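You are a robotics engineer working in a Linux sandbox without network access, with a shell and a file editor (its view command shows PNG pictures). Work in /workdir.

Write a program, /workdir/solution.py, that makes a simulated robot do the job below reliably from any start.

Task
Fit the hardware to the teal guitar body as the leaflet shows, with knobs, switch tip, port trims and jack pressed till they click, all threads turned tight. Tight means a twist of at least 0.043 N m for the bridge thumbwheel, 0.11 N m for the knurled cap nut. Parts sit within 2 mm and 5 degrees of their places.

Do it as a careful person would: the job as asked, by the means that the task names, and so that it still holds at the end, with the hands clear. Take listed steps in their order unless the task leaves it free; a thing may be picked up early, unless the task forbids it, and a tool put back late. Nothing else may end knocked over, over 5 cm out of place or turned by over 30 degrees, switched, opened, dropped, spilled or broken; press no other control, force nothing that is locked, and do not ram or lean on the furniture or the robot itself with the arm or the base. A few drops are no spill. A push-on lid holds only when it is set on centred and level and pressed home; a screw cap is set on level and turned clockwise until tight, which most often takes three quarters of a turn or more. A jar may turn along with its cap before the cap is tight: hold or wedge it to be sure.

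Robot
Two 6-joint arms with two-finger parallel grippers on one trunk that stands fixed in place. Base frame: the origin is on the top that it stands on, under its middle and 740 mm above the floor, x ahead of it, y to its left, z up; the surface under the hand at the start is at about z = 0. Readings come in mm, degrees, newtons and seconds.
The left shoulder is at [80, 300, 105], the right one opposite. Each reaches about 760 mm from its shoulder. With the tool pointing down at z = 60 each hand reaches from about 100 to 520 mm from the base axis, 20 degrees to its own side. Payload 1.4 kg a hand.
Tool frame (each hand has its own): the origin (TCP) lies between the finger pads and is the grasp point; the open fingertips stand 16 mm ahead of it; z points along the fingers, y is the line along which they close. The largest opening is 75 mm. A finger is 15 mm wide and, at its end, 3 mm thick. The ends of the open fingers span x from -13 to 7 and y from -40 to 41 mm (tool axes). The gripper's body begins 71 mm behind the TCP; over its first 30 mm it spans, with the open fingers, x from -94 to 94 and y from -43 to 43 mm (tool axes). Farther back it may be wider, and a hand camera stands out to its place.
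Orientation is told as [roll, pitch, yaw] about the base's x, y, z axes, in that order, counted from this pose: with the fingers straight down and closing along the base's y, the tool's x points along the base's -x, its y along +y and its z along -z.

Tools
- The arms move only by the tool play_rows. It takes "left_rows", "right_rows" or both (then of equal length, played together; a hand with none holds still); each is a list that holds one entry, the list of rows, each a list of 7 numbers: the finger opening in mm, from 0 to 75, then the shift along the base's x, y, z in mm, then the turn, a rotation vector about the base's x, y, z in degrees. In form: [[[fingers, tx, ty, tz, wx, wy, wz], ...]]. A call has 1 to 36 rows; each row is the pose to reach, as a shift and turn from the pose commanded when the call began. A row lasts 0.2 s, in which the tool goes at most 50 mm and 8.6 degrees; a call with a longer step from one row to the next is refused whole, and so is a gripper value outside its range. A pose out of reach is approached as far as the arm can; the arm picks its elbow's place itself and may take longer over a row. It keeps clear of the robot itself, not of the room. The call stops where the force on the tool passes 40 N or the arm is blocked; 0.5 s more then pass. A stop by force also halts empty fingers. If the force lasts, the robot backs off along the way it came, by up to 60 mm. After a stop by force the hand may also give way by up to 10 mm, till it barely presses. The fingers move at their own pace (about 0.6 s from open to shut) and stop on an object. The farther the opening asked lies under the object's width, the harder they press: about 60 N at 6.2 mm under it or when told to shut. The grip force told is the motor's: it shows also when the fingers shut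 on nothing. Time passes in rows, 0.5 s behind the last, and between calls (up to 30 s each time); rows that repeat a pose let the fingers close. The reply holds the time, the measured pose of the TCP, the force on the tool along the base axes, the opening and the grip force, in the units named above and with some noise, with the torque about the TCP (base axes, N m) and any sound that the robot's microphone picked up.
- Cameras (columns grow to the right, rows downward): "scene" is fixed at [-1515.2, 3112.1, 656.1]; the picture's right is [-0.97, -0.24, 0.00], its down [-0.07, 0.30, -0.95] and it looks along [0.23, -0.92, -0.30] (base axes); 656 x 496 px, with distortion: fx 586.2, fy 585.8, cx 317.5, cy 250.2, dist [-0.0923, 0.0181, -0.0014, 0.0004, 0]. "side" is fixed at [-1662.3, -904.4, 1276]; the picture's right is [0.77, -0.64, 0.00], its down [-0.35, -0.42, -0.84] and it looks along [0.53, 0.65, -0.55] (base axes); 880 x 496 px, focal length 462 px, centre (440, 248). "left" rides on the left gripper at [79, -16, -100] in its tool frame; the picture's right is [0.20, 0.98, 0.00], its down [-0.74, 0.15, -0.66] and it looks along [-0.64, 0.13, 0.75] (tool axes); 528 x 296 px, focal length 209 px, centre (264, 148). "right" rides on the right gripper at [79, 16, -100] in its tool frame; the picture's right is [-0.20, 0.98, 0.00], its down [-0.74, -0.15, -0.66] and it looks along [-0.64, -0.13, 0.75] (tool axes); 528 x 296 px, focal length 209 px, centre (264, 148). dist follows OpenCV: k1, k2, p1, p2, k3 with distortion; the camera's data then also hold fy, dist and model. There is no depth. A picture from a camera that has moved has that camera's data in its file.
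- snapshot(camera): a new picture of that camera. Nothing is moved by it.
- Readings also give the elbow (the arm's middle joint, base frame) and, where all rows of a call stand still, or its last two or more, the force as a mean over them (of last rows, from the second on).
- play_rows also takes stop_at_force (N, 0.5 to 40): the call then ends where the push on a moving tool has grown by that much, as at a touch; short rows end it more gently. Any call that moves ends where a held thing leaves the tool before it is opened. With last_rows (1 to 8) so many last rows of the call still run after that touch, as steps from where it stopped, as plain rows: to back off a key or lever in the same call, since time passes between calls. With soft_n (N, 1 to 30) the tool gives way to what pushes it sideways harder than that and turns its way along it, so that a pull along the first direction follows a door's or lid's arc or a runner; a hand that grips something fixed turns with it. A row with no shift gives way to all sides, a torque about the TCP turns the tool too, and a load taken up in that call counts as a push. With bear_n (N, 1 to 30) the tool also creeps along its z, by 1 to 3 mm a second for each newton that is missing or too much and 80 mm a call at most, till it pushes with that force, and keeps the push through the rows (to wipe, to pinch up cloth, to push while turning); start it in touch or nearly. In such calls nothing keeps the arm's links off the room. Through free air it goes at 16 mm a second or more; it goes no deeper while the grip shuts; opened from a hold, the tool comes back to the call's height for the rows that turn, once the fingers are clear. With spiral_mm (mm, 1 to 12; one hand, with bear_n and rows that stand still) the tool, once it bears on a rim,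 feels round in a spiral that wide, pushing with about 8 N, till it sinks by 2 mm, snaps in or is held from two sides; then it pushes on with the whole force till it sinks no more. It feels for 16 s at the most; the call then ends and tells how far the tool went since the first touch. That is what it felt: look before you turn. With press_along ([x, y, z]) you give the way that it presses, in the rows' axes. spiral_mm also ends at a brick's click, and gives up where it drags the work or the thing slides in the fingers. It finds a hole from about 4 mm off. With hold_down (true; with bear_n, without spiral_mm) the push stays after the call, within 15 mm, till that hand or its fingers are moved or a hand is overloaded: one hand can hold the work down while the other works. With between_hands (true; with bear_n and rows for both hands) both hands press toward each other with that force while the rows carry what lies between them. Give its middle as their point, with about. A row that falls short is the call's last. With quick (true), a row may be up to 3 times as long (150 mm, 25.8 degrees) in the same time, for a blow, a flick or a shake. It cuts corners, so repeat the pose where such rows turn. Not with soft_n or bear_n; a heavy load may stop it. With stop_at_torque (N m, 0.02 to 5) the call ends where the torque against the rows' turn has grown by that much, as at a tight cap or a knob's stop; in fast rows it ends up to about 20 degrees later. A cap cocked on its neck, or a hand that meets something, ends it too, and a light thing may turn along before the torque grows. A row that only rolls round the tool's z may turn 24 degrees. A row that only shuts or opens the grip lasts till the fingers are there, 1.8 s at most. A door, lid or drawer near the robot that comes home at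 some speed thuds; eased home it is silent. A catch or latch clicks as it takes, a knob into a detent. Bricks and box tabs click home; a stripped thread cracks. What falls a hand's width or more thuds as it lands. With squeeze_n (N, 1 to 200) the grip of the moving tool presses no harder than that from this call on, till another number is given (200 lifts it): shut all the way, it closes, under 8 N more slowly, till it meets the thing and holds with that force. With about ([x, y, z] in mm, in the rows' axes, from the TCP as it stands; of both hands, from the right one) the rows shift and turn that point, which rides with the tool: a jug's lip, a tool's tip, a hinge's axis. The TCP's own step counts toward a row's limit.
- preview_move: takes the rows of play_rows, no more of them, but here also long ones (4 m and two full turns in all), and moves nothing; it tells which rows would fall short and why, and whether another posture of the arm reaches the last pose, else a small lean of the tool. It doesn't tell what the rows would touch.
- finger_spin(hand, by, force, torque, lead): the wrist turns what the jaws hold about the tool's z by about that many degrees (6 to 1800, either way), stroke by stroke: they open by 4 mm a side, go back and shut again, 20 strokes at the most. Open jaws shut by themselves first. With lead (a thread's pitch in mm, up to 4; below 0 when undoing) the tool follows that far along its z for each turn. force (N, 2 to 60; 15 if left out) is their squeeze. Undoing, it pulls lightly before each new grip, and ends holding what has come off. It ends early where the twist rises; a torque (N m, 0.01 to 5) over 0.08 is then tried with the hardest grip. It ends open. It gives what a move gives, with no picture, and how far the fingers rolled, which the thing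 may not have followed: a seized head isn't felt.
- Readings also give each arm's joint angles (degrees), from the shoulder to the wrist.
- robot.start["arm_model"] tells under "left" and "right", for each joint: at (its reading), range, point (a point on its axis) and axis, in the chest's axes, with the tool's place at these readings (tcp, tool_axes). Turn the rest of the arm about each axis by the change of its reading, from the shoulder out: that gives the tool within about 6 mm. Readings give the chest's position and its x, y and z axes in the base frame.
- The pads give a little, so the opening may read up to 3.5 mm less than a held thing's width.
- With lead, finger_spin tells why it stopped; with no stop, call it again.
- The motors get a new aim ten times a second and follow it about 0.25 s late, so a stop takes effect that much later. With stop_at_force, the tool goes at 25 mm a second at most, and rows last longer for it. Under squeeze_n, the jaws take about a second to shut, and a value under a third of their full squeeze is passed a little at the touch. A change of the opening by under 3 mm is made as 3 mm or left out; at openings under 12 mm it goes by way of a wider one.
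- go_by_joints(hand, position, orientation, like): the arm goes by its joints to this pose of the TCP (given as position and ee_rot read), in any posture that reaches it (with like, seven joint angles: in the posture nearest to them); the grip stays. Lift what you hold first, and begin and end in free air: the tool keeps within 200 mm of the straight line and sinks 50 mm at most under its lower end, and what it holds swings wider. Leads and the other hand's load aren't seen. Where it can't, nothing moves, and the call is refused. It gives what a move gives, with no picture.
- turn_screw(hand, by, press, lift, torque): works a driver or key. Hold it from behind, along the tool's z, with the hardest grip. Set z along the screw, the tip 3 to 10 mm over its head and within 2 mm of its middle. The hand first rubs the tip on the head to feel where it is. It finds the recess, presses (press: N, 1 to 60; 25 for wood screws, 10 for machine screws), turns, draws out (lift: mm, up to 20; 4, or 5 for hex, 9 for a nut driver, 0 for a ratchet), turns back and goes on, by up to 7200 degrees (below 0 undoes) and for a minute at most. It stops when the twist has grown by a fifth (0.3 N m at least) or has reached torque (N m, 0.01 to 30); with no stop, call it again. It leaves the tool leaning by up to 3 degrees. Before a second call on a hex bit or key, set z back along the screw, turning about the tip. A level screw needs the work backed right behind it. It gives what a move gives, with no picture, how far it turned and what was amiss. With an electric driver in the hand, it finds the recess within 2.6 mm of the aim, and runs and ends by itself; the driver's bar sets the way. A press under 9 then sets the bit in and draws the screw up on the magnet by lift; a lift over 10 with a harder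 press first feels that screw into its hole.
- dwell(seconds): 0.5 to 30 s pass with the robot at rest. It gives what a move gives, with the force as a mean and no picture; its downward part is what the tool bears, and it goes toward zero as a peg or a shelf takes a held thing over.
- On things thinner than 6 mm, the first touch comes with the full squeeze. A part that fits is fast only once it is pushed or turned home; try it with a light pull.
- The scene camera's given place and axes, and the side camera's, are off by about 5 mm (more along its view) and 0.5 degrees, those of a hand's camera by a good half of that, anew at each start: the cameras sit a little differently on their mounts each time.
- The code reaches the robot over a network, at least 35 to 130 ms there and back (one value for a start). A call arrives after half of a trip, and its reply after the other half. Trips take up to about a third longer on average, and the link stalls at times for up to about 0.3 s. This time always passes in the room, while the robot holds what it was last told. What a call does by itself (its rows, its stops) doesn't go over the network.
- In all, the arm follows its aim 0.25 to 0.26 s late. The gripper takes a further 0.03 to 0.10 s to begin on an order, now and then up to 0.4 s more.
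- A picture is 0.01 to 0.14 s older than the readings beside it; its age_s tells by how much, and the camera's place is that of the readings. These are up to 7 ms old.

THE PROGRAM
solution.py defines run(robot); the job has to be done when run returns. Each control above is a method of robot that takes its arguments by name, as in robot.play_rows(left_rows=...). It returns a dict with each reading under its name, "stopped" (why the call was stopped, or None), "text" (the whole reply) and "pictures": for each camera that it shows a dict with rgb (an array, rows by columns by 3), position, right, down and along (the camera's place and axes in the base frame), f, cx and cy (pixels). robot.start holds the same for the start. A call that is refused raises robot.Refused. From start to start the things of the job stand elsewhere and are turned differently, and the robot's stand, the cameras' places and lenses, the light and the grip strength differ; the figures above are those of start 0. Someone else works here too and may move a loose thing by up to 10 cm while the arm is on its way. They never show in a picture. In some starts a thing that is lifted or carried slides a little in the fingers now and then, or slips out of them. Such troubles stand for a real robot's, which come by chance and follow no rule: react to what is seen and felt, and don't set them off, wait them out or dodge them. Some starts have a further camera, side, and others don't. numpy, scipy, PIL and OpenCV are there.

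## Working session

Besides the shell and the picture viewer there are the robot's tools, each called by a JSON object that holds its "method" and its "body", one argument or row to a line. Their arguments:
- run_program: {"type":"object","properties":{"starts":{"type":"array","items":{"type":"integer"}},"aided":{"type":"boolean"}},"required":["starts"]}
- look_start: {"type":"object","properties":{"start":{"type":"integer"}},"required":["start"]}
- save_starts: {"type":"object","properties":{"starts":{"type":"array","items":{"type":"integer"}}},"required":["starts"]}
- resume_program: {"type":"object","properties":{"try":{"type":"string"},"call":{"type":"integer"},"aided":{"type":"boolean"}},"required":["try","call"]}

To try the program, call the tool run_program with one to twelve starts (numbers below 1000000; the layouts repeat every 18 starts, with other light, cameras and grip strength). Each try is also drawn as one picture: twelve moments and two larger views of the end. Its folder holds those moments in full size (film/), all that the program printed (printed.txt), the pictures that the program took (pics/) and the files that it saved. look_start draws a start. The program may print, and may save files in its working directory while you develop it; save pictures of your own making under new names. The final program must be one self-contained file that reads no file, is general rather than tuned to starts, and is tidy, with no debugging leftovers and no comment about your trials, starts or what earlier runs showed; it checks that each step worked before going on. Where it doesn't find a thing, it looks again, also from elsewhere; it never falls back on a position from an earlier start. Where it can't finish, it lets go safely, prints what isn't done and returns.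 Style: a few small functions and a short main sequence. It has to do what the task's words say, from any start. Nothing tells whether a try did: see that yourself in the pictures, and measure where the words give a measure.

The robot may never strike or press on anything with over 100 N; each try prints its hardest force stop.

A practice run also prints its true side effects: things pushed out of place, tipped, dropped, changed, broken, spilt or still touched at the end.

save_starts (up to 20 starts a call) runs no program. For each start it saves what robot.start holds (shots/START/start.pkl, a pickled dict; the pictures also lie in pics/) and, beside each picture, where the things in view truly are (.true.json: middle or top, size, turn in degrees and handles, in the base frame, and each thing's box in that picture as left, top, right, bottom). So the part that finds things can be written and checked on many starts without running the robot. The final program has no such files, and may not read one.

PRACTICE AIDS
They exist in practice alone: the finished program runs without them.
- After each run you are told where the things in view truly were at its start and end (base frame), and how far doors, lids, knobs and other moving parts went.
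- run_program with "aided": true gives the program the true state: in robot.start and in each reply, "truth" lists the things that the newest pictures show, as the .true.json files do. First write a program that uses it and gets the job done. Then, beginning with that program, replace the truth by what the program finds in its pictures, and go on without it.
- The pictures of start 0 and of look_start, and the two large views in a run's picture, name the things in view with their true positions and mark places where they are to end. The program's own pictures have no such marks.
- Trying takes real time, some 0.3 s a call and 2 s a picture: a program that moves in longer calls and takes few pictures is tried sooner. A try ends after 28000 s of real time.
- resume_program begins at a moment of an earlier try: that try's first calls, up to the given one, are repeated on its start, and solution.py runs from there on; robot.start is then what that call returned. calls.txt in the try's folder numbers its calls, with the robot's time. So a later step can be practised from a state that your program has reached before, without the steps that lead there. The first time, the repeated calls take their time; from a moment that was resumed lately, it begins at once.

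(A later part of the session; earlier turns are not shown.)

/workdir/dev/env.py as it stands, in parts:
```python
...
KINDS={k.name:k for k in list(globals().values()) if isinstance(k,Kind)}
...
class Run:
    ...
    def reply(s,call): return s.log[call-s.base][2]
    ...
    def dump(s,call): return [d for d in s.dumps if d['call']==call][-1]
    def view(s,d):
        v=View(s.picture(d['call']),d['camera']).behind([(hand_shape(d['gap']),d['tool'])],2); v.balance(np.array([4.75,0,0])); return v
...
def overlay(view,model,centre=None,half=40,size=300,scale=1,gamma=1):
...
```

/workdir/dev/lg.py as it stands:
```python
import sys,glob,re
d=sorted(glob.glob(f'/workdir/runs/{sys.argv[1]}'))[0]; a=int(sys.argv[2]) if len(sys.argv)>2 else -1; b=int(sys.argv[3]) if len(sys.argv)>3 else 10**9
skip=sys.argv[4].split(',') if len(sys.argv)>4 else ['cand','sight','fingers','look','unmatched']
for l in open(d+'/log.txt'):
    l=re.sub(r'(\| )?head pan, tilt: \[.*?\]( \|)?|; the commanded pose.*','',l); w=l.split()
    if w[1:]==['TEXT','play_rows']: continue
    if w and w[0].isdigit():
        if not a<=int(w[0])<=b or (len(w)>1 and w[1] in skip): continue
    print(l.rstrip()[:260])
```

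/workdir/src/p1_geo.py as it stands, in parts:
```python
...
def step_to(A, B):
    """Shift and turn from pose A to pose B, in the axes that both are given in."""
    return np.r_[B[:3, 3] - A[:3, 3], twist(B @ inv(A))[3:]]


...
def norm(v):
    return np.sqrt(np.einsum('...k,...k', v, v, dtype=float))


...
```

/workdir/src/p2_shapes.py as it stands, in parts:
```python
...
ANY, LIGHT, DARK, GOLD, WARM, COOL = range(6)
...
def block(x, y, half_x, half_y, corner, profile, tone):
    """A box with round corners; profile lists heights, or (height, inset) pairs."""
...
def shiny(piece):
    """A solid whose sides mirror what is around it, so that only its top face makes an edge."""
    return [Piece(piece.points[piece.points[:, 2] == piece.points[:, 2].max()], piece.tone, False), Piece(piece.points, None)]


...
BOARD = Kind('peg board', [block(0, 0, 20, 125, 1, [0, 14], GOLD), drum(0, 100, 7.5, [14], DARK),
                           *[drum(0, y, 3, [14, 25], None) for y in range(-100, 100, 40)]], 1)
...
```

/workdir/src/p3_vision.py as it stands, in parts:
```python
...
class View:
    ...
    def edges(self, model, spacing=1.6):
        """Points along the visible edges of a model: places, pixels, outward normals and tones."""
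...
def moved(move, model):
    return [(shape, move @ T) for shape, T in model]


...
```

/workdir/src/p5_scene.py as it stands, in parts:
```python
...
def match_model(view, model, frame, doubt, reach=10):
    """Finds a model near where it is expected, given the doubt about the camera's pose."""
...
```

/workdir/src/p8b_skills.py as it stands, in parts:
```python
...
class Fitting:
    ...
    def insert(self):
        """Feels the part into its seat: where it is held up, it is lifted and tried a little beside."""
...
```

```bash
cd /workdir; python3 dev/lg.py 020_start42 388 408 fingers | cut -c1-220
```

```text
388 gripped 14.7 16 [-1.00 -0.10 -0.30]
389 TEXT play_rows stopped in row 3 (left hand): the torque grew by the amount asked
389 STROKE 2172.0 0.01 -0.04 14.7 [1.70 0.50 3.10] stopped in row 3 (left hand): the torque grew by the amount asked
392 focus 0.76 945 [-0.09 0.01 0.47 0.02 0.05 0.01]
392 INSPECT cap nut 0.80 82 1.00 [-0.14 0.06 0.71 1.70 1.18 0.00]
392 locate cap nut 0.78 82 [-0.12 0.07 -0.00 0.00 0.00 0.01]
392 CHECKPOINT cap nut real 608 cpu 37
392 PLAN cap nut left 18.2 True 10.0 10.0 [401.1 -44.9] 29
395 sight switch tip 0.65 385 9.32 [-1.24 -2.06 -3.45 -1.55 0.51 -0.10]
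395 look left [-53.4 47.7 45.3 82.7 9.75 -104.4] [0.64 0.13] 0
395 PRINT cap nut: the cap nut is gone
397 sight jack 0.68 72 2.23 [3.86 -3.59 -8.51 -0.02 -0.09 -1.17]
397 cand peg board 1 [384.7 -44.4] 0.92 0.41 577 0.96 [0.15 0.23 -0.34]
397 cand peg board 1 [384.7 -44.4] 0.92 0.58 590 0.96 [0.15 0.23 -0.34]
397 new peg board [381.4 -43.4] -93.6 0.52
397 sight switch tip 0.58 590 1.13 [-0.17 -0.14 -0.21 -0.05 -0.16 0.11]
397 cand jack 24 [549.4 -9.94] 0.62 0.31 83 1.00 [0.13 0.06 -0.11]
397 cand small port trim 24 [552.0 -13.4] 0.59 0.17 102 0.38 [0.13 0.06 -0.11]
397 cand jack 1 [551.9 -13.5] 0.82 0.56 75 1.00 [0.13 0.06 -0.11]
397 cand jack 1 [551.9 -13.5] 0.82 0.39 85 1.00 [0.13 0.06 -0.11]
397 look left [-41.0 39.0 43.3 73.5 1.04 -78.1] [0.55 0.12] 2
397 PLAN cap nut left 17.9 True 10.0 10.0 [400.9 -44.8] 29
399 sight switch tip 0.64 393 9.14 [-1.01 -2.34 -3.52 -1.26 0.51 0.03]
399 look left [-53.3 48.0 44.4 83.0 9.38 -104.5] [0.64 0.13] 0
399 PRINT cap nut: the cap nut is gone
401 cand peg board 1 [383.2 -44.7] 0.89 0.54 529 0.97 [0.23 0.21 -0.31]
401 cand peg board 1 [383.2 -44.7] 0.89 0.76 540 0.97 [0.23 0.21 -0.31]
401 new peg board [381.1 -44.2] -93.4 0.66
401 sight switch tip 0.77 540 4.10 [0.10 -0.14 0.28 -1.20 -0.27 0.09]
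401 look left [-63.6 28.1 68.0 63.8 33.8 -93.9] [0.65 0.13] 1
401 PLAN cap nut left 17.9 True 10.00 10.0 [400.9 -44.9] 29
403 sight switch tip 0.68 398 9.97 [-0.63 -1.33 -2.71 -1.79 1.01 -0.16]
403 look left [-53.5 46.4 47.0 81.3 9.94 -104.6] [0.64 0.13] 0
403 PRINT cap nut: the cap nut is gone
405 sight jack 0.59 54 1.19 [-0.21 -0.25 -1.02 0.01 0.00 -1.02]
405 cand peg board 1 [383.5 -43.9] 0.94 0.52 485 0.93 [0.10 0.23 -0.33]
405 cand peg board 1 [383.5 -43.9] 0.94 0.34 503 0.93 [0.10 0.23 -0.33]
405 new peg board [380.9 -43.0] -93.4 0.45
405 sight switch tip 0.52 482 1.15 [0.04 -0.57 -0.54 -0.02 -0.13 0.14]
405 look left [-34.8 17.8 75.8 76.1 -20.1 -91.8] [0.46 0.13] 2
405 PLAN cap nut left 17.9 True 10.00 10.0 [400.8 -44.7] 29
407 sight switch tip 0.63 394 9.44 [-0.35 -1.55 -3.45 -1.57 0.59 -0.10]
407 look left [-53.6 46.8 46.6 81.8 9.53 -104.4] [0.64 0.13] 0
407 PRINT cap nut: the cap nut is gone
```

```bash
cd /workdir; python3 dev/lg.py 020_start44 598 612 fingers | cut -c1-220; cat dev/v.py; cat dev/env.py
```

```text
598 gripped 14.8 16 [1.70 1.70 1.30]
599 TEXT play_rows stopped in row 3 (right hand): the torque grew by the amount asked
599 STROKE 2188.0 -0.06 -0.05 14.4 [1.70 2.50 1.70] stopped in row 3 (right hand): the torque grew by the amount asked
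602 focus 0.80 532 [-0.05 -0.55 -0.25 -0.00 -0.06 0.02]
602 INSPECT cap nut 0.83 77 1.56 [0.21 0.12 1.23 2.37 0.00 -0.01]
602 locate cap nut 0.85 77 [-0.02 0.25 0.00 0.00 0.00 -0.00]
602 CHECKPOINT cap nut real 918 cpu 49
602 PLAN thumbwheel right 5.87 True 0.00 0.00 [275.1 -699.0] 31
604 sight switch tip 0.64 326 8.90 [3.72 2.41 -4.16 1.01 -1.38 -0.18]
604 look right [-56.1 40.0 59.0 82.8 -0.21 103.1] [0.87 0.13] 0
604 PRINT thumbwheel: the thumbwheel is gone
606 look right [-61.7 35.8 55.6 69.0 -7.21 83.9] [0.79 0.13] 0
608 cand peg board 1 [381.3 -690.2] 0.90 0.43 282 0.99 [0.29 0.21 -0.34]
608 cand peg board 1 [381.3 -690.2] 0.90 0.36 257 0.99 [0.29 0.21 -0.34]
608 new peg board [376.5 -691.2] -86.2 0.38
608 sight switch tip 0.41 281 1.84 [-4.64 -0.50 2.99 -0.02 0.03 0.00]
608 look right [-87.4 27.2 60.9 68.2 19.7 81.3] [1.10 0.14] 1
608 PLAN thumbwheel right 5.91 True 0.00 0.00 [275.6 -697.8] 31
610 sight switch tip 0.68 343 9.39 [1.48 -0.13 -4.40 1.46 -1.01 -0.50]
610 look right [-55.8 40.2 58.7 83.4 0.12 102.1] [0.86 0.13] 0
610 PRINT thumbwheel: the thumbwheel is gone
612 sight cap nut 0.63 250 2.96 [-1.99 -0.75 2.10 -0.04 0.19 0.67]
612 look right [-70.6 31.9 55.7 74.8 13.4 90.8] [0.88 0.13] 1
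"""v.py RUN calls [half] [size] [gamma] -> tmp/v.png ; crops round the load or the last mounted thing; prints the truth near"""
import sys; sys.path.insert(0,'/workdir/dev')
from env import *
R=Run(sys.argv[1]); half=float(sys.argv[3]) if len(sys.argv)>3 else 55; size=int(sys.argv[4]) if len(sys.argv)>4 else 400; both=len(sys.argv)>5
ims=[]
for c in map(int,sys.argv[2].split(',')):
    d=R.dump(c); v=R.view(d); m=R.model(d)
    name,T=(d['load'][0],d['tool']@d['load'][1]) if d['load'] else [(t[0],t[1]) for t in d['things']][-1]
    ctr=carry(T,(0,0,KINDS[name].height/2))
    if half==0: ims+=[overlay(v,m,scale=size/528)]
    else: ims+=[overlay(v,None,ctr,half,size)]*both+[overlay(v,m,ctr,half,size)]
    tr=[(t['centre'],t['yaw'],t['tilt']) for t in R.reply(c).get('truth',[]) if SHORT.get(t['name'])==name and norm(np.subtract(t['centre'],ctr))<30]
    print(c,name,ctr,tr)
cols=max(1,1600//ims[0].shape[1]); ims+=[ims[0]*0]*(-len(ims)%min(cols,len(ims)))
cv2.imwrite('/workdir/tmp/v.png',np.vstack([np.hstack(ims[k:k+cols]) for k in range(0,len(ims),cols)])[:,:,::-1])
"""offline environment: execs the sources with the dev wrapper"""
import sys,glob,pickle,os,time
sys.path.insert(0,'/workdir/dev')
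for _f in sorted(glob.glob('/workdir/src/p*.py')): exec(compile(open(_f).read(),_f,'exec'))
RESUME_FILE,RESUME_CALL=None,0
exec(compile(open('/workdir/dev/wrap.py').read(),'/workdir/dev/wrap.py','exec'))
from util import mont
import builtins
np.set_printoptions(precision=2,suppress=True,linewidth=220)
KINDS={k.name:k for k in list(globals().values()) if isinstance(k,Kind)}
TXT=_TXT
def rundir(run): return sorted(glob.glob(f'/workdir/runs/{run}*' if '_' not in run else f'/workdir/runs/{run}'))[0]
class Run:
    def __init__(s,run):
        s.dir=rundir(run); s.base,s.log,s.dumps=pickle.load(open(s.dir+'/log.pkl','rb'))
    def reply(s,call): return s.log[call-s.base][2]
    def picture(s,call,cam=None):
        r=s.reply(call); cam=cam or list(r['pictures'])[0]; p=dict(r['pictures'][cam])
        if not hasattr(s,'files'):
            fs=sorted(glob.glob(f'{s.dir}/pics/*_left.png')+glob.glob(f'{s.dir}/pics/*_right.png'),key=lambda f:int(os.path.basename(f).split('_')[0]))
            s.files=dict(zip([i+s.base for i,l in enumerate(s.log) if l[0]=='snapshot'][::-1],fs[::-1]))
        f=[s.files.get(call,f'{s.dir}/pics/000_{cam}.png')]
        p['rgb']=np.ascontiguousarray(cv2.imread(f[0])[:,:,::-1]); return p
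    def dump(s,call): return [d for d in s.dumps if d['call']==call][-1]
    def view(s,d):
        v=View(s.picture(d['call']),d['camera']).behind([(hand_shape(d['gap']),d['tool'])],2); v.balance(np.array([4.75,0,0])); return v
    def model(s,d):
        m=[(KINDS[n].shape if lv is None else sunk(KINDS[n].shape,lv),T) for n,T,_,lv in sorted(d['things'],key=lambda t:t[0]=='guitar body' or -t[1][2,3]-KINDS[t[0]].height)]
        return ([(KINDS[d['load'][0]].shape,d['tool']@d['load'][1])] if d['load'] else [])+m
    def cell(s,call=None):
        f=sorted(glob.glob(s.dir+'/ck*.pkl'))[-1] if call is None else f'{s.dir}/ck{call:04d}.pkl'
        return restore(f,None)
class Fake:
    """ideal kinematic robot; pictures from a given run's start"""
    class Refused(Exception): pass
    def __init__(s,start): s.start=start; s.r=dict(start)
    def play_rows(s,**k):
        for h in SHOULDERS:
            if h+'_rows' in k:
                T0=read_pose(s.r,h); last=T0; assert len(k[h+'_rows'][0])<=36
                for row in k[h+'_rows'][0]:
                    T=stepped(T0,np.array(row[1:])); d=step_to(last,T); last=T
                    assert norm(d[:3])<50 and norm(d[3:])<8.6,d
                s.r=dict(s.r); s.r[h+'_position']=T[:3,3]; s.r[h+'_ee_rot']=Rotation.from_matrix((T@inv(DOWN))[:3,:3]).as_euler('xyz',degrees=True); s.r[h+'_finger_gap']=row[0]
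        s.r['stopped']=None; return s.r
    def snapshot(s,camera): return s.start
class Replay:
    class Refused(Exception): pass
    def __init__(s,R,at=None):
        s.R=R; s.i=R.base if at is None else at
        s.start=dict(R.reply(s.i)); s.start['pictures']={c:R.picture(s.i,c) for c in s.start['pictures'] if c in SHOULDERS}
        _STATE['base']=s.i; _LOG[:]=[None]
    def __getattr__(s,name):
        def call(**k):
            s.i+=1; _LOG.append(None)
            if s.i-s.R.base>=len(s.R.log): raise EOFError
            n,kk,r=s.R.log[s.i-s.R.base]; assert n==name,(s.i,n,name)
            r=dict(r); r['pictures']={c:s.R.picture(s.i,c) for c in r['pictures']}; return r
        return call
def overlay(view,model,centre=None,half=40,size=300,scale=1,gamma=1):
    im=(255*(np.clip(view.rgb,0,255)/255)**gamma).astype(np.uint8)
    if centre is None: x0,y0,x1,y1=0,0,im.shape[1],im.shape[0]
    else:
        c=view.project(np.array(centre,float)); hp=max(int(half*view.f/max(view.depth(centre),30)),6); scale=size/(2*hp)
        x0,y0=int(c[0])-hp,int(c[1])-hp;x1,y1=x0+2*hp,y0+2*hp
    M=np.array([[scale,0,-(x0-0.5)*scale-0.5],[0,scale,-(y0-0.5)*scale-0.5]])
    out=cv2.warpAffine(im,M,(int(round((x1-x0)*scale)),int(round((y1-y0)*scale))),flags=cv2.INTER_CUBIC)
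    if model:
        P,px,N,t=view.edges(model,spacing=max(5/scale,0.8))
        for (u,v),tt in zip(px,t): cv2.circle(out,(int((u-x0)*scale*8-4),int((v-y0)*scale*8-4)),5,[(255,0,255),(255,0,0),(0,255,0),(0,128,255),(255,255,0),(0,255,255)][tt],-1,cv2.LINE_AA,3)
    return out
SHORT={'open black pickup':'black pickup','covered silver pickup':'silver pickup','pickup ring':'pickup ring','gold bridge':'bridge','silver tailpiece':'tailpiece','control panel':'control panel','black knob':'knob','bridge thumbwheel':'thumbwheel','knurled cap nut':'cap nut','amber switch tip':'switch tip','jack socket':'jack','large port trim':'large port trim','small port trim':'small port trim','teal guitar body':'guitar body','peg board':'peg board'}
def truth_of(R,upto=10**9):
    out=[]
    for i,(n,k,r) in enumerate(R.log[:upto]):
        for t in r.get('truth') or []:
            if t['name'] in SHORT and 'centre' in t and not any(u['k']==SHORT[t['name']] and norm(np.subtract(u['centre'],t['centre']))<6 for u in out): out.append(dict(t,k=SHORT[t['name']]))
    return out
def reprocess(R,upto=10**9,each=None):
    rp=Replay(R); cell=Cell(rp); TXT.clear()
    for i,(n,k,r) in enumerate(R.log[:upto]):
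        if n=='play_rows':
            for a in cell.arms:
                if a.name+'_rows' in k:
                    T0=a.reading
                    for row in k[a.name+'_rows'][0][:-2]: a.went_by(solve_joints(inv(a.gauge.shoulder)@stepped(T0,np.array(row[1:]))))
                    a.take(r)
        if n=='snapshot':
            a=[a for a in cell.arms if a.name==k['camera']][0]; rp.i=i-1; _LOG[:]=[None]*i
            v,seen=cell.look(a)
            if each: each(i,cell,a,v)
    return cell
def compare(cell,truth):
    P=[];Q=[];out=[]
    def mid(t): return carry(t.pose,(8,-10.5,0) if t.kind is BODY else (0,0,t.kind.height/2))[:2]
    for t in cell.scene.things:
        c=[u for u in truth if u['k']==t.kind.name and norm(mid(t)-u['centre'][:2])<45]
        if c: u=min(c,key=lambda u:norm(mid(t)-u['centre'][:2])); P.append(mid(t));Q.append(u['centre'][:2]);out.append(u)
        else: print('   FALSE',t.kind.name,mid(t))
    print('   missing',[(u['k'],u['centre'][:2]) for u in truth if not any(u is o for o in out)])
    P,Q=np.array(P),np.array(Q); A=cv2.estimateAffinePartial2D(P,Q,method=cv2.LMEDS)[0]; s=np.hypot(A[0,0],A[0,1]); e=norm(P@A[:,:2].T+A[:,2]-Q)
    print('   found',len(P),'of',len(truth),'shift',(Q-P).mean(0),'scale %.4f yaw %.2f'%(s,np.degrees(np.arctan2(A[1,0],A[0,0]))),'err med %.1f max %.1f'%(np.median(e),e.max()),out[e.argmax()]['k'])
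__all__=[k for k in globals() if not k.startswith("__")]
def replay_from(run,ck,hook=None):
    """restores a checkpoint and replays the logged replies through resumed()-like code"""
    R=Run(run); rp=Replay(R,ck); cell=restore(f'{R.dir}/ck{ck:04d}.pkl',rp); _STATE['base']=ck; _LOG[:]=[None]
    return R,rp,cell
__all__=[k for k in globals() if not k.startswith("__")]
```

```bash
cd /workdir; cat src/p2_shapes.py
```

```text
# ------------------------------------------------------------------------------------ shapes

# An edge's tone: how its inside differs from its outside in log brightness, redness and blueness,
# on the bench and on the teal lacquer.
ANY, LIGHT, DARK, GOLD, WARM, COOL = range(6)
TONES = np.array([[(0, 0, 0), (1, -0.5, 0.5), (-1, -1, 1), (0, 0.3, -0.7), (0, 0.7, 0), (0.3, -1, 1)],
                  [(0, 0, 0), (0.6, 0.7, 0), (-0.6, 0.7, 0), (0, 0.5, -0.5), (0, 0.7, 0), (0.2, 0.8, 0)]])
GLARE = np.array([0.3, -0.6, 0])


@dataclass
class Piece:
    """A convex solid or a flat mark. Its outline in a picture is an edge, unless tone is None."""
    points: np.ndarray
    tone: int
    solid: bool = True


def block(x, y, half_x, half_y, corner, profile, tone):
    """A box with round corners; profile lists heights, or (height, inset) pairs."""
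    rings, arc = [], np.linspace(0, 90, 4 if corner < 4 else 8)
    angles = np.radians(np.concatenate([arc + 90 * k for k in range(4)]))
    signs = np.repeat([(1, 1), (-1, 1), (-1, -1), (1, -1)], len(arc), axis=0)
    for level in profile:
        z, inset = level if isinstance(level, tuple) else (level, 0)
        ring = ((x, y) + signs * (half_x - corner, half_y - corner)
                + (corner - inset) * np.c_[np.cos(angles), np.sin(angles)])
        rings.append(np.c_[ring, np.full(len(ring), z)])
    return Piece(np.vstack(rings), tone, len(profile) > 1)


def drum(x, y, radius, profile, tone):
    return block(x, y, radius, radius, radius, profile, tone)


def shiny(piece):
    """A solid whose sides mirror what is around it, so that only its top face makes an edge."""
    return [Piece(piece.points[piece.points[:, 2] == piece.points[:, 2].max()], piece.tone, False), Piece(piece.points, None)]


def poles(z, tone):
    return [drum(x, y, 2.4, [z], tone) for x, y in grid([-9.5, 9.5], range(-25, 26, 10))]


def trim(radius):
    return [drum(0, 0, radius, [(12, 1.2), 13.3, 13.9, (15, 1)], GOLD), drum(0, 0, radius - 3.2, [(0, 1), 1.5, 12], GOLD),
            drum(0, 0, radius - 5.8, [15], DARK)]


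def sunk(shape, level):
    """What shows of a shape that is sunk into a surface at this height."""
    return [Piece(np.maximum(piece.points, (-999, -999, level)), piece.tone, piece.solid)
            for piece in shape if piece.points[:, 2].max() > level]


@dataclass
class Grip:
    """Where the fingertips go on a part at rest, and how wide it is there; heading 0 closes along y."""
    point: tuple
    heading: float
    width: float
    cost: float = 0


@dataclass(eq=False)
class Kind:
    """A sort of thing. It looks the same in so many turns about its z axis."""
    name: str
    shape: list
    turns: int
    grips: list = field(default_factory=list)

    def __post_init__(self):
        self.points = np.vstack([piece.points for piece in self.shape])
        self.height, self.radius = self.points[:, 2].max(), norm(self.points[:, :2]).max()


def end_grips(y, z, width):
    return [Grip((0, end, z), 90, width, OFF_CENTRE) for end in (y, -y)]


ROUND = 24
OFF_CENTRE = 120   # the cost of a grip that only serves to bring a part nearer
BODY_TOP = 38
CAVITIES = [(0, 0), (0, -84)]
SLOT, JACK_HOLE = (-95.1, 48), (-137.1, 63)
LARGE_PORT, SMALL_PORTS = (108.1, 26), [(116.1, 65.1), (93.1, -18)]
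POSTS, STUDS = [(37, 45), (-37, 45)], [(42, 100), (-42, 100)]
SHAFTS, LEVER = [(0, y) for y in (63.4, 32.4, 1.4, -29.6)], (0, -63.5)
OUTLINE = np.array([(129, -182), (110, -195), (-31, -183), (-98, -137), (-151, 6), (-160, 47), (-160, 74),
                    (-153, 103), (-138, 130), (-116, 151), (-92, 163), (-56, 171), (38, 172), (114, 154),
                    (140, 138), (157, 119), (172, 85), (173, 45), (135, -167)])

BODY = Kind('guitar body', [
    *[block(*at, 35.7, 20, 3, [0], WARM) for at in CAVITIES], block(*SLOT, 12.8, 75.6, 5, [0], WARM),
    *[drum(*at, 12.3, [0], WARM) for at in SMALL_PORTS], drum(*LARGE_PORT, 16.3, [0], WARM),
    drum(*JACK_HOLE, 7.6, [0], ANY),
    *[drum(*at, 6.1, [0, 2.2], WARM) for at in POSTS], *[drum(*at, 2.1, [2.2, 20], None) for at in POSTS],
    *[drum(*at, 7.1, [0, 3.3], WARM) for at in STUDS], *[drum(*at, 3, [3.3, 20], None) for at in STUDS],
    Piece(np.array([(*at, z) for at in OUTLINE for z in (-BODY_TOP, -0.1)]), None)], 1)
BOARD = Kind('peg board', [block(0, 0, 20, 125, 1, [0, 14], GOLD), drum(0, 100, 7.5, [14], DARK),
                           *[drum(0, y, 3, [14, 25], None) for y in range(-100, 100, 40)]], 1)
PICKUP_GRIPS = [Grip((0, 0, 14), 90, 38), Grip((0, 0, 14), 0, 70, 60), *end_grips(14, 14, 38)]
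BLACK = Kind('black pickup', [block(0, 0, 19, 34.8, 6, [2, 22.8], DARK), block(0, 0, 19, 35, 1, [0, 2], None),
                              *poles(23.1, LIGHT)], 2, PICKUP_GRIPS)
SILVER = Kind('silver pickup', [*shiny(block(0, 0, 19.1, 35, 4.3, [0, 21.8], LIGHT)), *poles(22, DARK)], 2, PICKUP_GRIPS)
RING = Kind('pickup ring', [block(0, 0, 23, 45.5, 3.3, [7.8], LIGHT), block(0, 0, 19.55, 35.35, 2, [7.8], DARK),
                            *[block(x, 0, 1.7, 43, 1, [0, 7.8], None) for x in (21.3, -21.3)],
                            *[block(0, y, 22, 5.1, 1, [0, 7.8], None) for y in (40.4, -40.4)]], 2,
            [Grip((0, 0, 2), 90, 46), *end_grips(34, 2, 46),
             *[Grip((x, 40.4, 3), heading, 10, OFF_CENTRE) for x, heading in ((0, 0), (0, 180), (11, 0), (-11, 180))]])
TAILPIECE = Kind('tailpiece', [*shiny(block(0, 0, 9, 51, 9, [0, 8], COOL)), block(0, 0, 7.5, 30.5, 1.5, [8, 10.5, (12, 1.4)], None),
                               *[drum(0, y, 3.3, [8], DARK) for y in (42, -42)]], 2,
                 [Grip((0, 0, 2), 90, 18), *end_grips(22, 2, 18)])
BRIDGE = Kind('bridge', [*[block(0, 0, 6.5, 43.5, 6.5, levels, GOLD) for levels in ([8], [0, 8])],
                         block(0, 0, 3, 29, 1, [8, 12], None), *[drum(0, y, 2.2, [8], DARK) for y in (37, -37)]], 2,
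              [Grip((0, 0, 2), 90, 13), *end_grips(24, 2, 13)])
PANEL = Kind('control panel', [
    *shiny(block(0, 0, 17.5, 88, 17.5, [18, 20], COOL)), block(0, 0, 11.8, 74.6, 5, [0, 18], None),
    *[drum(*at, 2.9, [22.5, 33.5, (34.7, 1.2)], GOLD) for at in SHAFTS], *[drum(*at, 5.7, [20, 22.5], DARK) for at in SHAFTS],
    drum(*LEVER, 7.8, [20, 23], DARK), drum(*LEVER, 4.5, [23, 26], ANY), drum(*LEVER, 1.7, [26, 37], None)], 1,
    [Grip((*at, 24), heading, 6, OFF_CENTRE * (at != SHAFTS[2])) for at in SHAFTS[1:] for heading in range(0, 360, 30)])
KNOB = Kind('knob', [drum(0, 0, 9.45, [0, 14.4, (17, 1.2), (17.8, 2.4)], DARK)], ROUND, [Grip((0, 0, 6), 0, 19)])
NUT = Kind('cap nut', [drum(0, 0, 8, [0, 11.7, (13.8, 1)], ANY), drum(0, 0, 7, [13.8], ANY)], ROUND, [Grip((0, 0, 6), 0, 16)])
WHEEL = Kind('thumbwheel', [drum(0, 0, 8.8, [0, 5.5], GOLD), drum(0, 0, 2.7, [5.5], DARK), drum(0, 0, 8.8, [5.5], GOLD)], ROUND,
             [Grip((0, 0, 1), 0, 18)])
TIP = Kind('switch tip', [drum(0, 0, 4.9, [(0, 0.7), 9.6, 13.4, (16.3, 1.2), (17.1, 2.4)], GOLD)], ROUND,
           [Grip((0, 0, 4), 0, 10)])
JACK = Kind('jack', [drum(0, 0, 7.3, [(0, 0.8), 1.5, 21], ANY), drum(0, 0, 11, [21, 23.5], ANY),
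                     drum(0, 0, 7.5, [23.5, 29.5], ANY), drum(0, 0, 2.9, [29.5], DARK)], ROUND, [Grip((0, 0, 18), 0, 22)])
LARGE_TRIM = Kind('large port trim', trim(19.5), ROUND, [Grip((0, 0, 9), 0, 39)])
SMALL_TRIM = Kind('small port trim', trim(15.5), ROUND, [Grip((0, 0, 9), 0, 31)])
PEGS = [(kind, flat(0, y, 20)) for kind, y in zip((WHEEL, WHEEL, NUT, NUT, TIP), range(-100, 100, 40))]
COLOURS = {BOARD: (0.45, 0.24, -0.38), BLACK: (-0.42, 0.04, -0.04), SILVER: (0.35, 0.06, -0.07), RING: (0.2, 0.15, -0.2),
           TAILPIECE: (0.33, 0.05, -0.08), BRIDGE: (0.34, 0.17, -0.5), PANEL: (0.33, 0.04, -0.07), KNOB: (-0.6, 0.11, -0.08),
           NUT: (0.15, 0.1, -0.1), WHEEL: (0.4, 0.2, -0.5), TIP: (0.2, 0.43, -0.75), JACK: (0.1, 0.09, -0.09),
           LARGE_TRIM: (0, 0.15, -0.38), SMALL_TRIM: (0, 0.15, -0.38)}
STOCK = {BOARD: 1, BLACK: 1, SILVER: 1, RING: 2, TAILPIECE: 1, BRIDGE: 1, PANEL: 1, KNOB: 4, JACK: 1,
         LARGE_TRIM: 1, SMALL_TRIM: 2}


@dataclass(eq=False)
class Rest:
    """A way in which a kind of thing lies on the bench, with the grips that it then offers."""
    kind: Kind
    pose: np.ndarray
    turns: int
    grips: list


UPRIGHTS = {kind: Rest(kind, np.eye(4), kind.turns, kind.grips) for kind in (*STOCK, NUT, WHEEL, TIP)}
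LYING_JACK = Rest(JACK, flat(z=9.7) @ pose(turn=(0, 80.5, 0)) @ flat(z=-15), 1,
                  [Grip((7.2, 0, 5.5), heading, 22) for heading in (0, 180)])
RESTS = [*UPRIGHTS.values(), LYING_JACK]

# A finger in sections across z; each has its corners on the camera's side and on the far side.
FINGER = np.array([[(5.9, 0, 14.3), (5.9, 3, 14.3), (-6.3, 0, 14.3), (-6.3, 3, 14.3)],
                   [(5.8, 0, -11.2), (5.8, 7.3, -11.2), (-27.4, 0.6, -11.2), (-27.4, 7.3, -11.2)],
                   [(5.8, 3.1, -55), (5.8, 25.5, -55), (-69.6, 3.9, -55), (-69.6, 15, -55)]])
FINGERTIP = 16


def hand_shape(gap):
    """The fingers and the palm, as the hand's camera sees them."""
    finger, root = FINGER + (0, gap / 2, 0), grid([-70, 8], gap / 2 + np.array([3, 29]), [-53, -75])
    return [*[Piece(np.vstack(finger[k:k + 2]) * (1, side, 1), DARK) for side in (1, -1) for k in (0, 1)],
            *[Piece(root * (1, side, 1), None) for side in (1, -1)], Piece(grid([-94, -3], [-62, 62], [-85, -61]), None)]


@cache
def finger_points(*gaps):
    """Points all over the fingers, at each of these openings."""
    points = []
    for z in (FINGERTIP, 12, 8, 4, 0, -5, -10, -15, -21, -27, -34, -41, -48, -55):
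        near, far = np.transpose([np.interp(-z, -FINGER[:, 0, 2], c) for c in FINGER.reshape(3, 12).T]).reshape(2, 2, 3)
        points.append(np.linspace(near, far, 5).reshape(-1, 3) * (1, 1, 0) + (0, 0, z))
    return np.vstack([(np.vstack(points) + (0, gap / 2, 0)) * (1, side, 1) for gap in gaps for side in (1, -1)])


@cache
def palm_points(side):
    """Points all over the gripper's body and its camera, which sits to one side."""
    across = side + np.linspace(-22, 22, 4)
    return np.vstack([grid(np.linspace(-94, 10, 7), np.linspace(-45, 45, 7), [-65, -100]),
                      grid([30, 55], across, [-100]), grid([80, 98], across, [-86]), grid([113], across, [-103, -125]),
                      grid([-80, -44, -8], [-35, 0, 35], [-130, -165, -200])])
```

```bash
cd /workdir; cat src/p3_vision.py
```

```text
# ------------------------------------------------------------------------------------ pictures

BENCH_HUE, TEAL_HUE = np.array([0.22, -0.19]), np.array([-0.48, -0.04])


def log_colour(rgb):
    """Log brightness, redness and blueness."""
    red, green, blue = np.moveaxis(np.log(np.maximum(rgb, 0) + 6), -1, 0)
    return np.stack([(red + green) / 2, red - green, blue - green], -1)


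def sample(image, pixels):
    pixels = (pixels - 0.5).astype(np.float32)
    return cv2.remap(image, pixels[..., 0], pixels[..., 1], cv2.INTER_LINEAR, borderMode=cv2.BORDER_REPLICATE)


def hull_of(pixels):
    return cv2.convexHull(pixels.astype(np.float32))[:, 0]


def within(polygon, pixels, margin):
    """Which pixels lie within margin of a convex polygon."""
    sides = np.roll(polygon, -1, 0) - polygon
    out = np.c_[sides[:, 1], -sides[:, 0]] / np.maximum(norm(sides), 1e-9)[:, None]
    return (pixels @ out.T - (polygon * out).sum(1) < margin).all(1)


def paint(image, pixels, value, margin=0):
    """Fills the convex hull of pixels, and a margin around it."""
    hull = ((hull_of(pixels.clip(-9000, 9000)) - 0.5) * 8).astype(np.int32)
    cv2.fillConvexPoly(image, hull, value, shift=3)
    if margin:
        cv2.polylines(image, [hull], True, value, 2 * margin - 1, shift=3)


def clearness(inside, outside, tones):
    """From 0 to 1: how well a step in log colour passes for an edge of a tone."""
    contrast = inside - outside
    signed = (contrast * TONES[(outside[..., 1] < -0.2).astype(int), tones]).sum(-1)
    signed = np.where(tones == ANY, 0.7 * norm(contrast * (1, 1.5, 1.2)), signed)
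    signed = np.where(tones == GOLD, np.maximum(signed, contrast @ GLARE), signed)
    return np.tanh(np.maximum(signed - 0.02, 0) / 0.14)


def solids_of(model):
    return [carry(T, piece.points) for shape, T in model for piece in shape if piece.solid]


class View:
    """A picture with its camera's pose in the world; hidden marks the pixels to leave out.

    Its methods take models: lists of (shape, pose) pairs, the upper ones first.
    """

    def __init__(self, picture, camera):
        self.camera = camera
        self.f, self.centre = picture['f'], np.array([picture['cx'], picture['cy']])
        rgb = picture['rgb']
        if picture.get('dist') is not None:
            lens, even = (np.array([[self.f, 0, picture['cx']], [0, fy, picture['cy']], [0, 0, 1]])
                          for fy in (picture.get('fy', self.f), self.f))
            rgb = cv2.undistort(rgb, lens, np.array(picture['dist'], float), None, even)
        self.rgb = cv2.GaussianBlur(rgb.astype(np.float32), (0, 0), 0.5)
        self.size = np.array(rgb.shape[1::-1])
        self.hidden = np.zeros(rgb.shape[:2], np.uint8)
        self.colour, self.cast = log_colour(self.rgb), np.zeros(3)

    def balance(self, cast):
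        """Takes out exposure and colour cast, by the bench top and the guitar's lacquer; gives the cast."""
        pixels = grid(np.arange(4, self.size[0], 6), np.arange(4, self.size[1], 6))
        ground = self.on_level(pixels, 20)[:, :2]
        near = (norm(ground - self.camera[:2, 3]) < 400) & (ground[:, 0] > 0) & (ground[:, 0] < 580)
        colours = self.at(self.colour, pixels[near & self.shows(pixels)])
        off = np.vstack([colours - (0, *BENCH_HUE), colours - (0, *TEAL_HUE)])
        for width in (0.2, 0.14, 0.1, 0.07):
            alike = off[norm(off[:, 1:] - cast[1:]) < width]
            if len(alike) > 60:
                cast = np.median(alike, 0)
        self.colour, self.cast = self.colour - np.float32(cast), cast
        return cast

    def project(self, points):
        local = carry(inv(self.camera), points)
        return self.centre + self.f * local[..., :2] / np.maximum(local[..., 2:], 5)

    def depth(self, points):
        return carry(inv(self.camera), points)[..., 2]

    def on_level(self, pixels, z):
        """The points at height z that pixels show."""
        rays = raised_to((pixels - self.centre) / self.f, 1) @ self.camera[:3, :3].T
        return self.camera[:3, 3] + rays * (z - self.camera[2, 3]) / np.minimum(rays[..., 2:], -1e-3)

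    def at(self, image, pixels):
        column, row = np.moveaxis(np.clip(pixels, 0, self.size - 1).astype(int), -1, 0)
        return image[row, column]

    def shows(self, pixels, border=3):
        return ((pixels > border) & (pixels < self.size - border)).all(-1) & (self.at(self.hidden, pixels) == 0)

    def shadow(self, model, margin):
        """The pixels that the solids of a model cover."""
        mask = np.zeros_like(self.hidden)
        for points in solids_of(model):
            if self.depth(points).max() > 5:
                paint(mask, self.project(points), 1, margin)
        return mask

    def behind(self, model, margin=2):
        """A copy of this view that leaves out what a model covers."""
        other = copy.copy(self)
        other.hidden = self.hidden | self.shadow(model, margin)
        return other

    @cached_property
    def bare(self):
        """The pixels that show the bench top: those that look like the bench around them."""
        colour = cv2.GaussianBlur(self.colour, (0, 0), 0.6)
        off = colour - np.float32((0, *BENCH_HUE))
        bare = (norm(off[..., 1:]) < 0.09) & (off[..., 0] < 0.3) & (off[..., 0] > -1) & (self.hidden == 0)
        for width in (61, 41, 25):
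            weight = cv2.erode(bare.astype(np.float32), None)[..., None] + 1e-4
            around = cv2.blur(off * weight, (width, width)) / cv2.blur(weight, (width, width))[..., None]
            around *= cv2.blur(weight, (width, width))[..., None] > 0.02
            odd = off - around
            bare = ((norm(odd[..., 1:] * (1, 0.8)) < 0.075) & (odd[..., 0] < 0.2) & (odd[..., 0] > -0.4)
                    & (norm(off[..., 1:]) < 0.16) & (self.hidden == 0))
        return bare

    def stands_out(self, model):
        """How much less of the bare bench shows in a model's place than in a band around it."""
        inside, hidden = self.shadow(model, 0) > 0, self.hidden > 0
        band = self.shadow(model, 5) > self.shadow(model, 2)
        return self.bare[band & ~hidden].sum() / max((band & ~hidden).sum(), 1) - self.bare[inside].sum() / max(inside.sum(), 1)

    def teal(self):
        return norm(self.colour[..., 1:] - TEAL_HUE) < 0.25

    def edges(self, model, spacing=1.6):
        """Points along the visible edges of a model: places, pixels, outward normals and tones."""
        found, nearer = [np.zeros((0, 8))], []
        for shape, T in model:
            eye = carry(inv(T), self.camera[:3, 3])
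            for piece in sorted(shape, key=lambda p: (abs(eye[2] - p.points[:, 2].mean()), p.solid)):
                points = carry(T, piece.points)
                if not (piece.solid or eye[2] > piece.points[0, 2]) or self.depth(points).min() < 10:
                    continue
                pixels = self.project(points)
                order = cv2.convexHull(pixels.astype(np.float32), returnPoints=False).ravel()
                box = pixels.min(0), pixels.max(0)
                if len(order) < 3 or (box[0] > self.size).any() or (box[1] < 0).any():
                    continue
                if piece.tone is not None:
                    rows = self.along(points[order], pixels[order], spacing, piece.tone)
                    for hull, least, most in nearer:
                        if (least < box[1]).all() and (most > box[0]).all():
                            rows = rows[~within(hull, rows[:, 3:5], 1.0)]
                    found.append(rows)
                if piece.solid:
                    nearer.append((pixels[order], *box))
        rows = np.vstack(found)
        rows = rows[self.shows(rows[:, 3:5])]
        return rows[:, :3], rows[:, 3:5], rows[:, 5:7], rows[:, 7].astype(int)

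    def along(self, points, pixels, spacing, tone):
        sides = np.roll(pixels, -1, 0) - pixels
        ends = np.r_[0, np.cumsum(norm(sides))]
        at = np.linspace(0, ends[-1], int(np.clip(ends[-1] / spacing, 4, 300)), endpoint=False)
        side = np.searchsorted(ends, at, 'right').clip(1, len(sides)) - 1
        length = np.maximum(norm(sides)[side], 1e-9)[:, None]
        places = points[side] + (np.roll(points, -1, 0) - points)[side] * (at - ends[side])[:, None] / length
        return np.c_[places, self.project(places), sides[side, ::-1] * (1, -1) / length, np.full(len(at), tone)]

    def nearest_edges(self, pixels, normals, tones, reach):
        """For each edge point, how far along its normal the picture's edge lies, and how clear it is."""
        steps = np.arange(-reach - 2, reach + 2.1, 0.5)
        line = pixels[:, None] + steps[:, None] * normals[:, None]
        aside = 0.6 * normals[:, None, ::-1] * (1, -1)
        profile = (sample(self.rgb, line + aside) + sample(self.rgb, line - aside)) / 2
        slope = norm(profile[:, 5:-3] - profile[:, 3:-5])
        colour = log_colour(profile) - self.cast
        clear = clearness(colour[:, 2:-6], colour[:, 6:-2], tones[:, None])[:, 1:-1]
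        before, peak, after = slope[:, :-2], slope[:, 1:-1], slope[:, 2:]
        score = clear * (peak >= np.maximum(before, after)) * np.exp(-0.5 * (steps[5:-5] / reach) ** 2)
        best = np.arange(len(pixels)), score.argmax(1)
        between = 0.25 * (before - after)[best] / np.minimum((before - 2 * peak + after)[best], -1e-6)
        return steps[5:-5][best[1]] + between.clip(-0.3, 0.3), clear[best] * (score[best] > 0)


def moved(move, model):
    return [(shape, move @ T) for shape, T in model]


@dataclass
class Match:
    """move brings a model to where a picture shows it; support is the share of its edges found.

    certainty is the inverse covariance of the camera's pose against the model, in the camera's axes.
    """
    move: np.ndarray
    support: float = 0.0
    count: int = 0
    certainty: np.ndarray = None


def fit(view, model, frame, spread, reaches=(4, 2.5, 1.5, 1.5), start=np.eye(4)):
    """Fits a model to a picture by its edges, beginning with the move start.

    spread tells how far it may lie off, as shifts along and turns about the axes of frame.
    """
    state, prior = np.r_[twist(inv(frame) @ start @ frame), 0], np.diag(1 / np.r_[spread, 0.15] ** 2)
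    for reach in reaches:
        now = frame @ pose(state[:3], state[3:6])
        places, pixels, normals, tones = view.edges(moved(now @ inv(frame), model))
        if len(places) < 5:
            return Match(np.eye(4))
        offsets, clear = view.nearest_edges(pixels, normals, tones, reach)
        local = carry(inv(view.camera), places)
        pull = np.c_[normals, -(normals * local[:, :2]).sum(1) / local[:, 2]] * view.f / local[:, 2:]
        pull = pull @ view.camera[:3, :3].T
        slopes = np.c_[pull @ frame[:3, :3], np.radians(np.cross(places - now[:3, 3], pull) @ frame[:3, :3]),
                       np.ones(len(pull))]
        change = np.zeros(7)
        for width in (reach / 2, reach / 3, reach / 4, reach / 4):
            misses = offsets - state[6] - slopes @ change
            weights = 3 * clear / (1 + (misses / width) ** 2) ** 2
            hold = slopes.T @ (slopes * weights[:, None])
            change += np.linalg.solve(hold + prior, slopes.T @ (weights * misses) - prior @ (state + change))
        state += change
    certainty = hold[:6, :6] - np.outer(hold[6, :6], hold[6, :6]) / (hold[6, 6] + prior[6, 6])
    lever = adjoint(inv(pose(now[:3, 3] - frame[:3, 3]) @ frame) @ view.camera)
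    return Match(frame @ pose(state[:3], state[3:6]) @ inv(frame), np.mean(clear * (abs(misses) < 0.8)), len(places),
                 lever.T @ certainty @ lever)


def slide(view, model, pivot, reach):
    """Slides a model over the picture by up to reach pixels; gives the level move that fits best."""
    _, pixels, normals, tones = view.edges(model, spacing=2.5)
    if len(pixels) < 8:
        return np.eye(4)
    pick = slice(None, None, len(pixels) // 120 + 1)
    shifts = grid(*[np.linspace(-reach, reach, min(2 * reach + 1, 31))] * 2)
    at, out = pixels[pick] + shifts[:, None], 1.1 * normals[pick]
    clear = clearness(sample(view.colour, at - out), sample(view.colour, at + out), tones[pick])
    scores = (clear * view.shows(at)).mean(1) * (1 - 0.1 * (norm(shifts) / reach) ** 2)
    pixel = np.median(pixels, 0)
    return pose(view.on_level(pixel + shifts[scores.argmax()], pivot[2]) - view.on_level(pixel, pivot[2]))
```

```bash
cd /workdir; cat > dev/t50.py <<'EOF'
import sys; sys.path.insert(0,'/workdir/dev')
from env import *
ims=[]
for run,c in (('020_start42',395),('020_start44',604)):
    R=Run(run); d=R.dump(c); v=R.view(d)
    m=[(KINDS[n].shape,T) for n,T,_,lv in sorted(d['things'],key=lambda t:-t[1][2,3]-KINDS[t[0]].height) if n in('peg board','cap nut','thumbwheel','switch tip') and T[2,3]<25]
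    B=[T for n,T,_,lv in d['things'] if n=='peg board'][0]
    ims.append(overlay(v,m,scale=1.5))
    mt=match_model(v,m,B,np.array([0.64,0.13]))
    print(mt.support,mt.count,step_to(B,mt.move@B))
    ims.append(overlay(v,moved(mt.move,m),scale=1.5))
    print([(t['name'],t['centre'],t.get('yaw'),t.get('tilt'),t.get('size')) for t in R.reply(c)['truth'] if t['name'] in('peg board','knurled cap nut','bridge thumbwheel','amber switch tip')])
    print([(n,T[:3,3]) for n,T,_,lv in d['things'] if n in('peg board','cap nut','thumbwheel','switch tip')])
cv2.imwrite('/workdir/tmp/v.png',np.vstack([np.hstack(ims[:2]),np.hstack(ims[2:])])[:,:,::-1])
EOF
python3 dev/t50.py
```

```text
0.6501042331788663 385 [-1.25 -2.07 -3.51 -1.53  0.5  -0.1 ]
[('bridge thumbwheel', [292.0, -34.0, 23.0], -93.0, 0, [18.0, 17.0, 6.0]), ('knurled cap nut', [394.0, 412.0, 56.0], -41.0, 0, [16.0, 16.0, 14.0]), ('bridge thumbwheel', [332.0, -36.0, 23.0], -93.0, 0, [18.0, 17.0, 6.0]), ('knurled cap nut', [411.0, -40.0, 27.0], -93.0, 0, [16.0, 16.0, 14.0]), ('amber switch tip', [451.0, -42.0, 29.0], -93.0, 0, [10.0, 10.0, 17.0]), ('peg board', [392.0, -39.0, 13.0], -93.0, 0, [40.0, 250.0, 25.0])]
[('peg board', array([381.15, -43.72,  -0.05])), ('thumbwheel', array([281.33, -37.79,  19.95])), ('thumbwheel', array([321.25, -40.16,  19.95])), ('cap nut', array([401.11, -44.9 ,  19.95])), ('switch tip', array([441.04, -47.28,  19.95])), ('cap nut', array([388.51, 407.99,  49.17]))]
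0.641424291960068 326 [ 3.71  2.41 -4.13  1.04 -1.38 -0.18]
[('bridge thumbwheel', [267.0, -700.0, 23.0], -86.0, 0, [18.0, 17.0, 6.0]), ('knurled cap nut', [393.0, -188.0, 56.0], 108.0, 0, [16.0, 16.0, 14.0]), ('bridge thumbwheel', [307.0, -697.0, 23.0], -86.0, 0, [18.0, 17.0, 6.0]), ('knurled cap nut', [309.0, -188.0, 56.0], -28.0, 0, [16.0, 16.0, 14.0]), ('amber switch tip', [427.0, -690.0, 29.0], -86.0, 0, [10.0, 10.0, 17.0])]
[('peg board', array([ 374.95, -692.73,   -0.08])), ('thumbwheel', array([ 275.15, -699.03,   19.92])), ('thumbwheel', array([ 315.07, -696.51,   19.92])), ('switch tip', array([ 434.83, -688.95,   19.92])), ('cap nut', array([ 401.1 , -187.62,   49.15])), ('cap nut', array([ 316.88, -187.36,   49.15]))]
```

View /workdir/tmp/v.png

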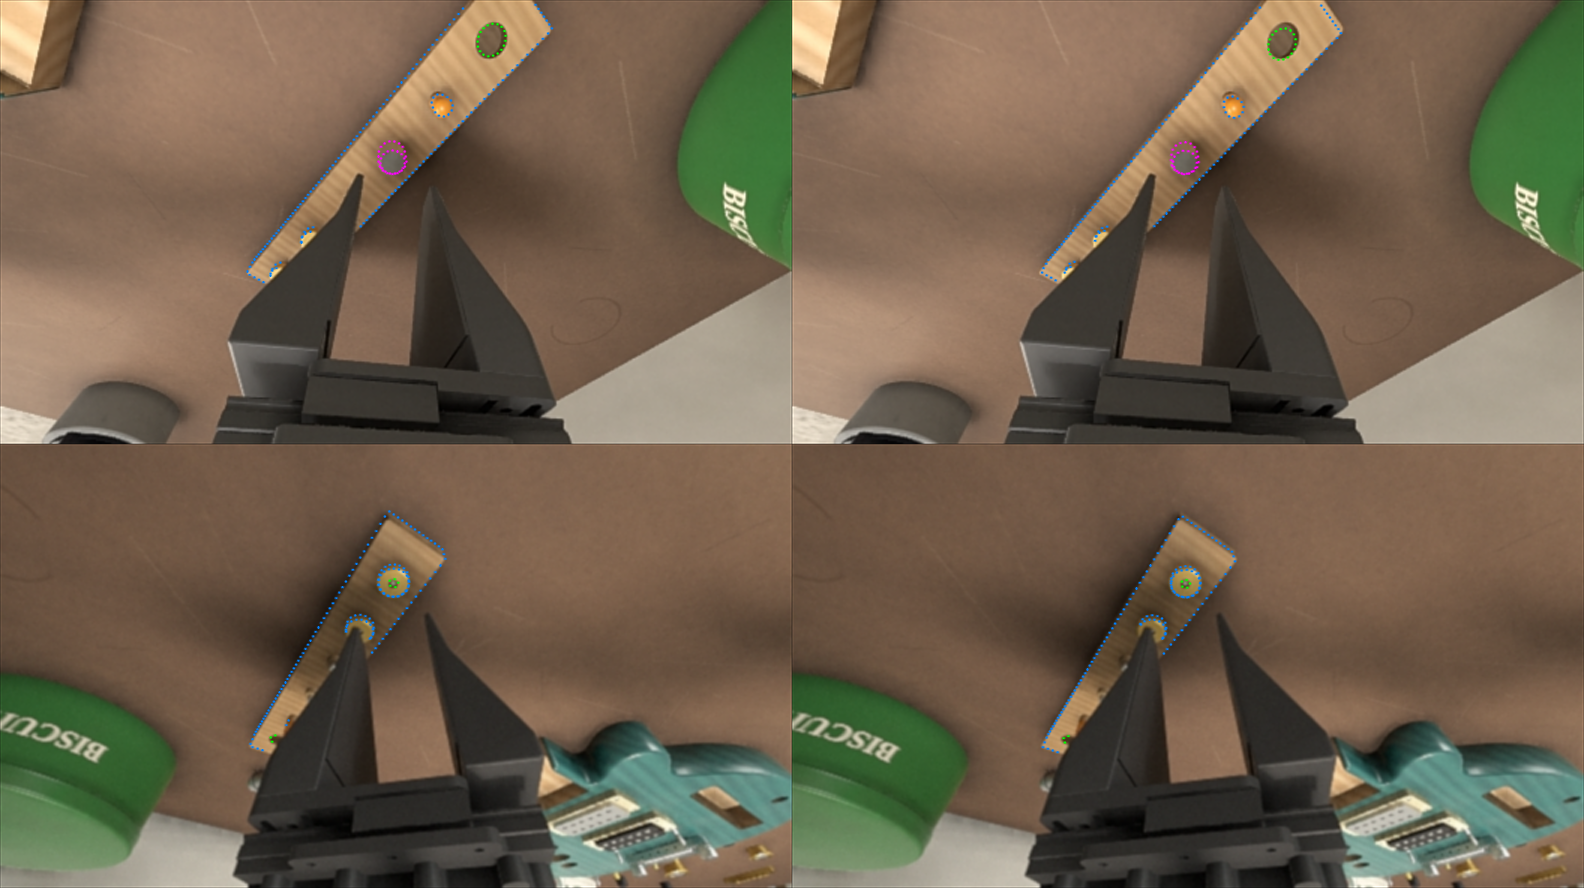

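```bash
cd /workdir; cat > dev/t51.py <<'EOF'
import sys; sys.path.insert(0,'/workdir/dev')
from env import *
rest=BOARD.shape[1:]
shapes={'sil':[block(0,0,20,125,1,[0,14],GOLD),*rest],'top':[*shiny(block(0,0,20,125,1,[0,14],GOLD)),*rest],
 'both':[block(0,0,20,125,1,[14],GOLD),block(0,0,20,125,1,[0,14],GOLD),*rest]}
out={k:[] for k in shapes}
for f in sorted(glob.glob('/workdir/runs/020_*')):
    R=Run(os.path.basename(f)); n=0
    for d in R.dumps:
        Bs=[T for n_,T,_,lv in d['things'] if n_=='peg board']
        if not Bs or d['load']: continue
        B=Bs[0]
        if norm(B[:3,3]-d['camera'][:3,3])>400: continue
        try: v=R.view(d)
        except Exception as e: continue
        riders=[(KINDS[n_].shape,T) for n_,T,_,lv in d['things'] if n_ in('cap nut','thumbwheel','switch tip') and T[2,3]<25]
        if len(v.edges([(BOARD.shape,B)])[0])<200: continue
        n+=1
        if n>14: break
        for k,s in shapes.items():
            mt=match_model(v,riders+[(s,B)],B,np.array([0.64,0.13]))
            st=step_to(B,mt.move@B); out[k].append([mt.support,norm(st[:2]),st[2],norm(st[3:5]),abs(st[5]),norm(B[:3,3]-d['camera'][:3,3])])
for k,o in out.items():
    o=np.array(o); print(k,len(o))
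    for q in (10,50,90): print('  ',q,np.percentile(o,q,axis=0))
EOF
python3 dev/t51.py
```

```text
sil 138
   10 [  0.53   0.04  -1.72   0.08   0.01 180.73]
   50 [  0.64   0.41  -0.29   0.27   0.06 228.15]
   90 [  0.77   1.88   0.12   1.71   0.19 325.23]
top 138
   10 [  0.63   0.12  -0.67   0.06   0.01 180.73]
   50 [  0.74   0.35  -0.12   0.21   0.05 228.15]
   90 [  0.83   0.99   0.37   0.43   0.18 325.23]
both 138
   10 [  0.56   0.09  -0.78   0.07   0.01 180.73]
   50 [  0.68   0.36  -0.24   0.33   0.06 228.15]
   90 [  0.79   1.16   0.14   1.15   0.18 325.23]
```

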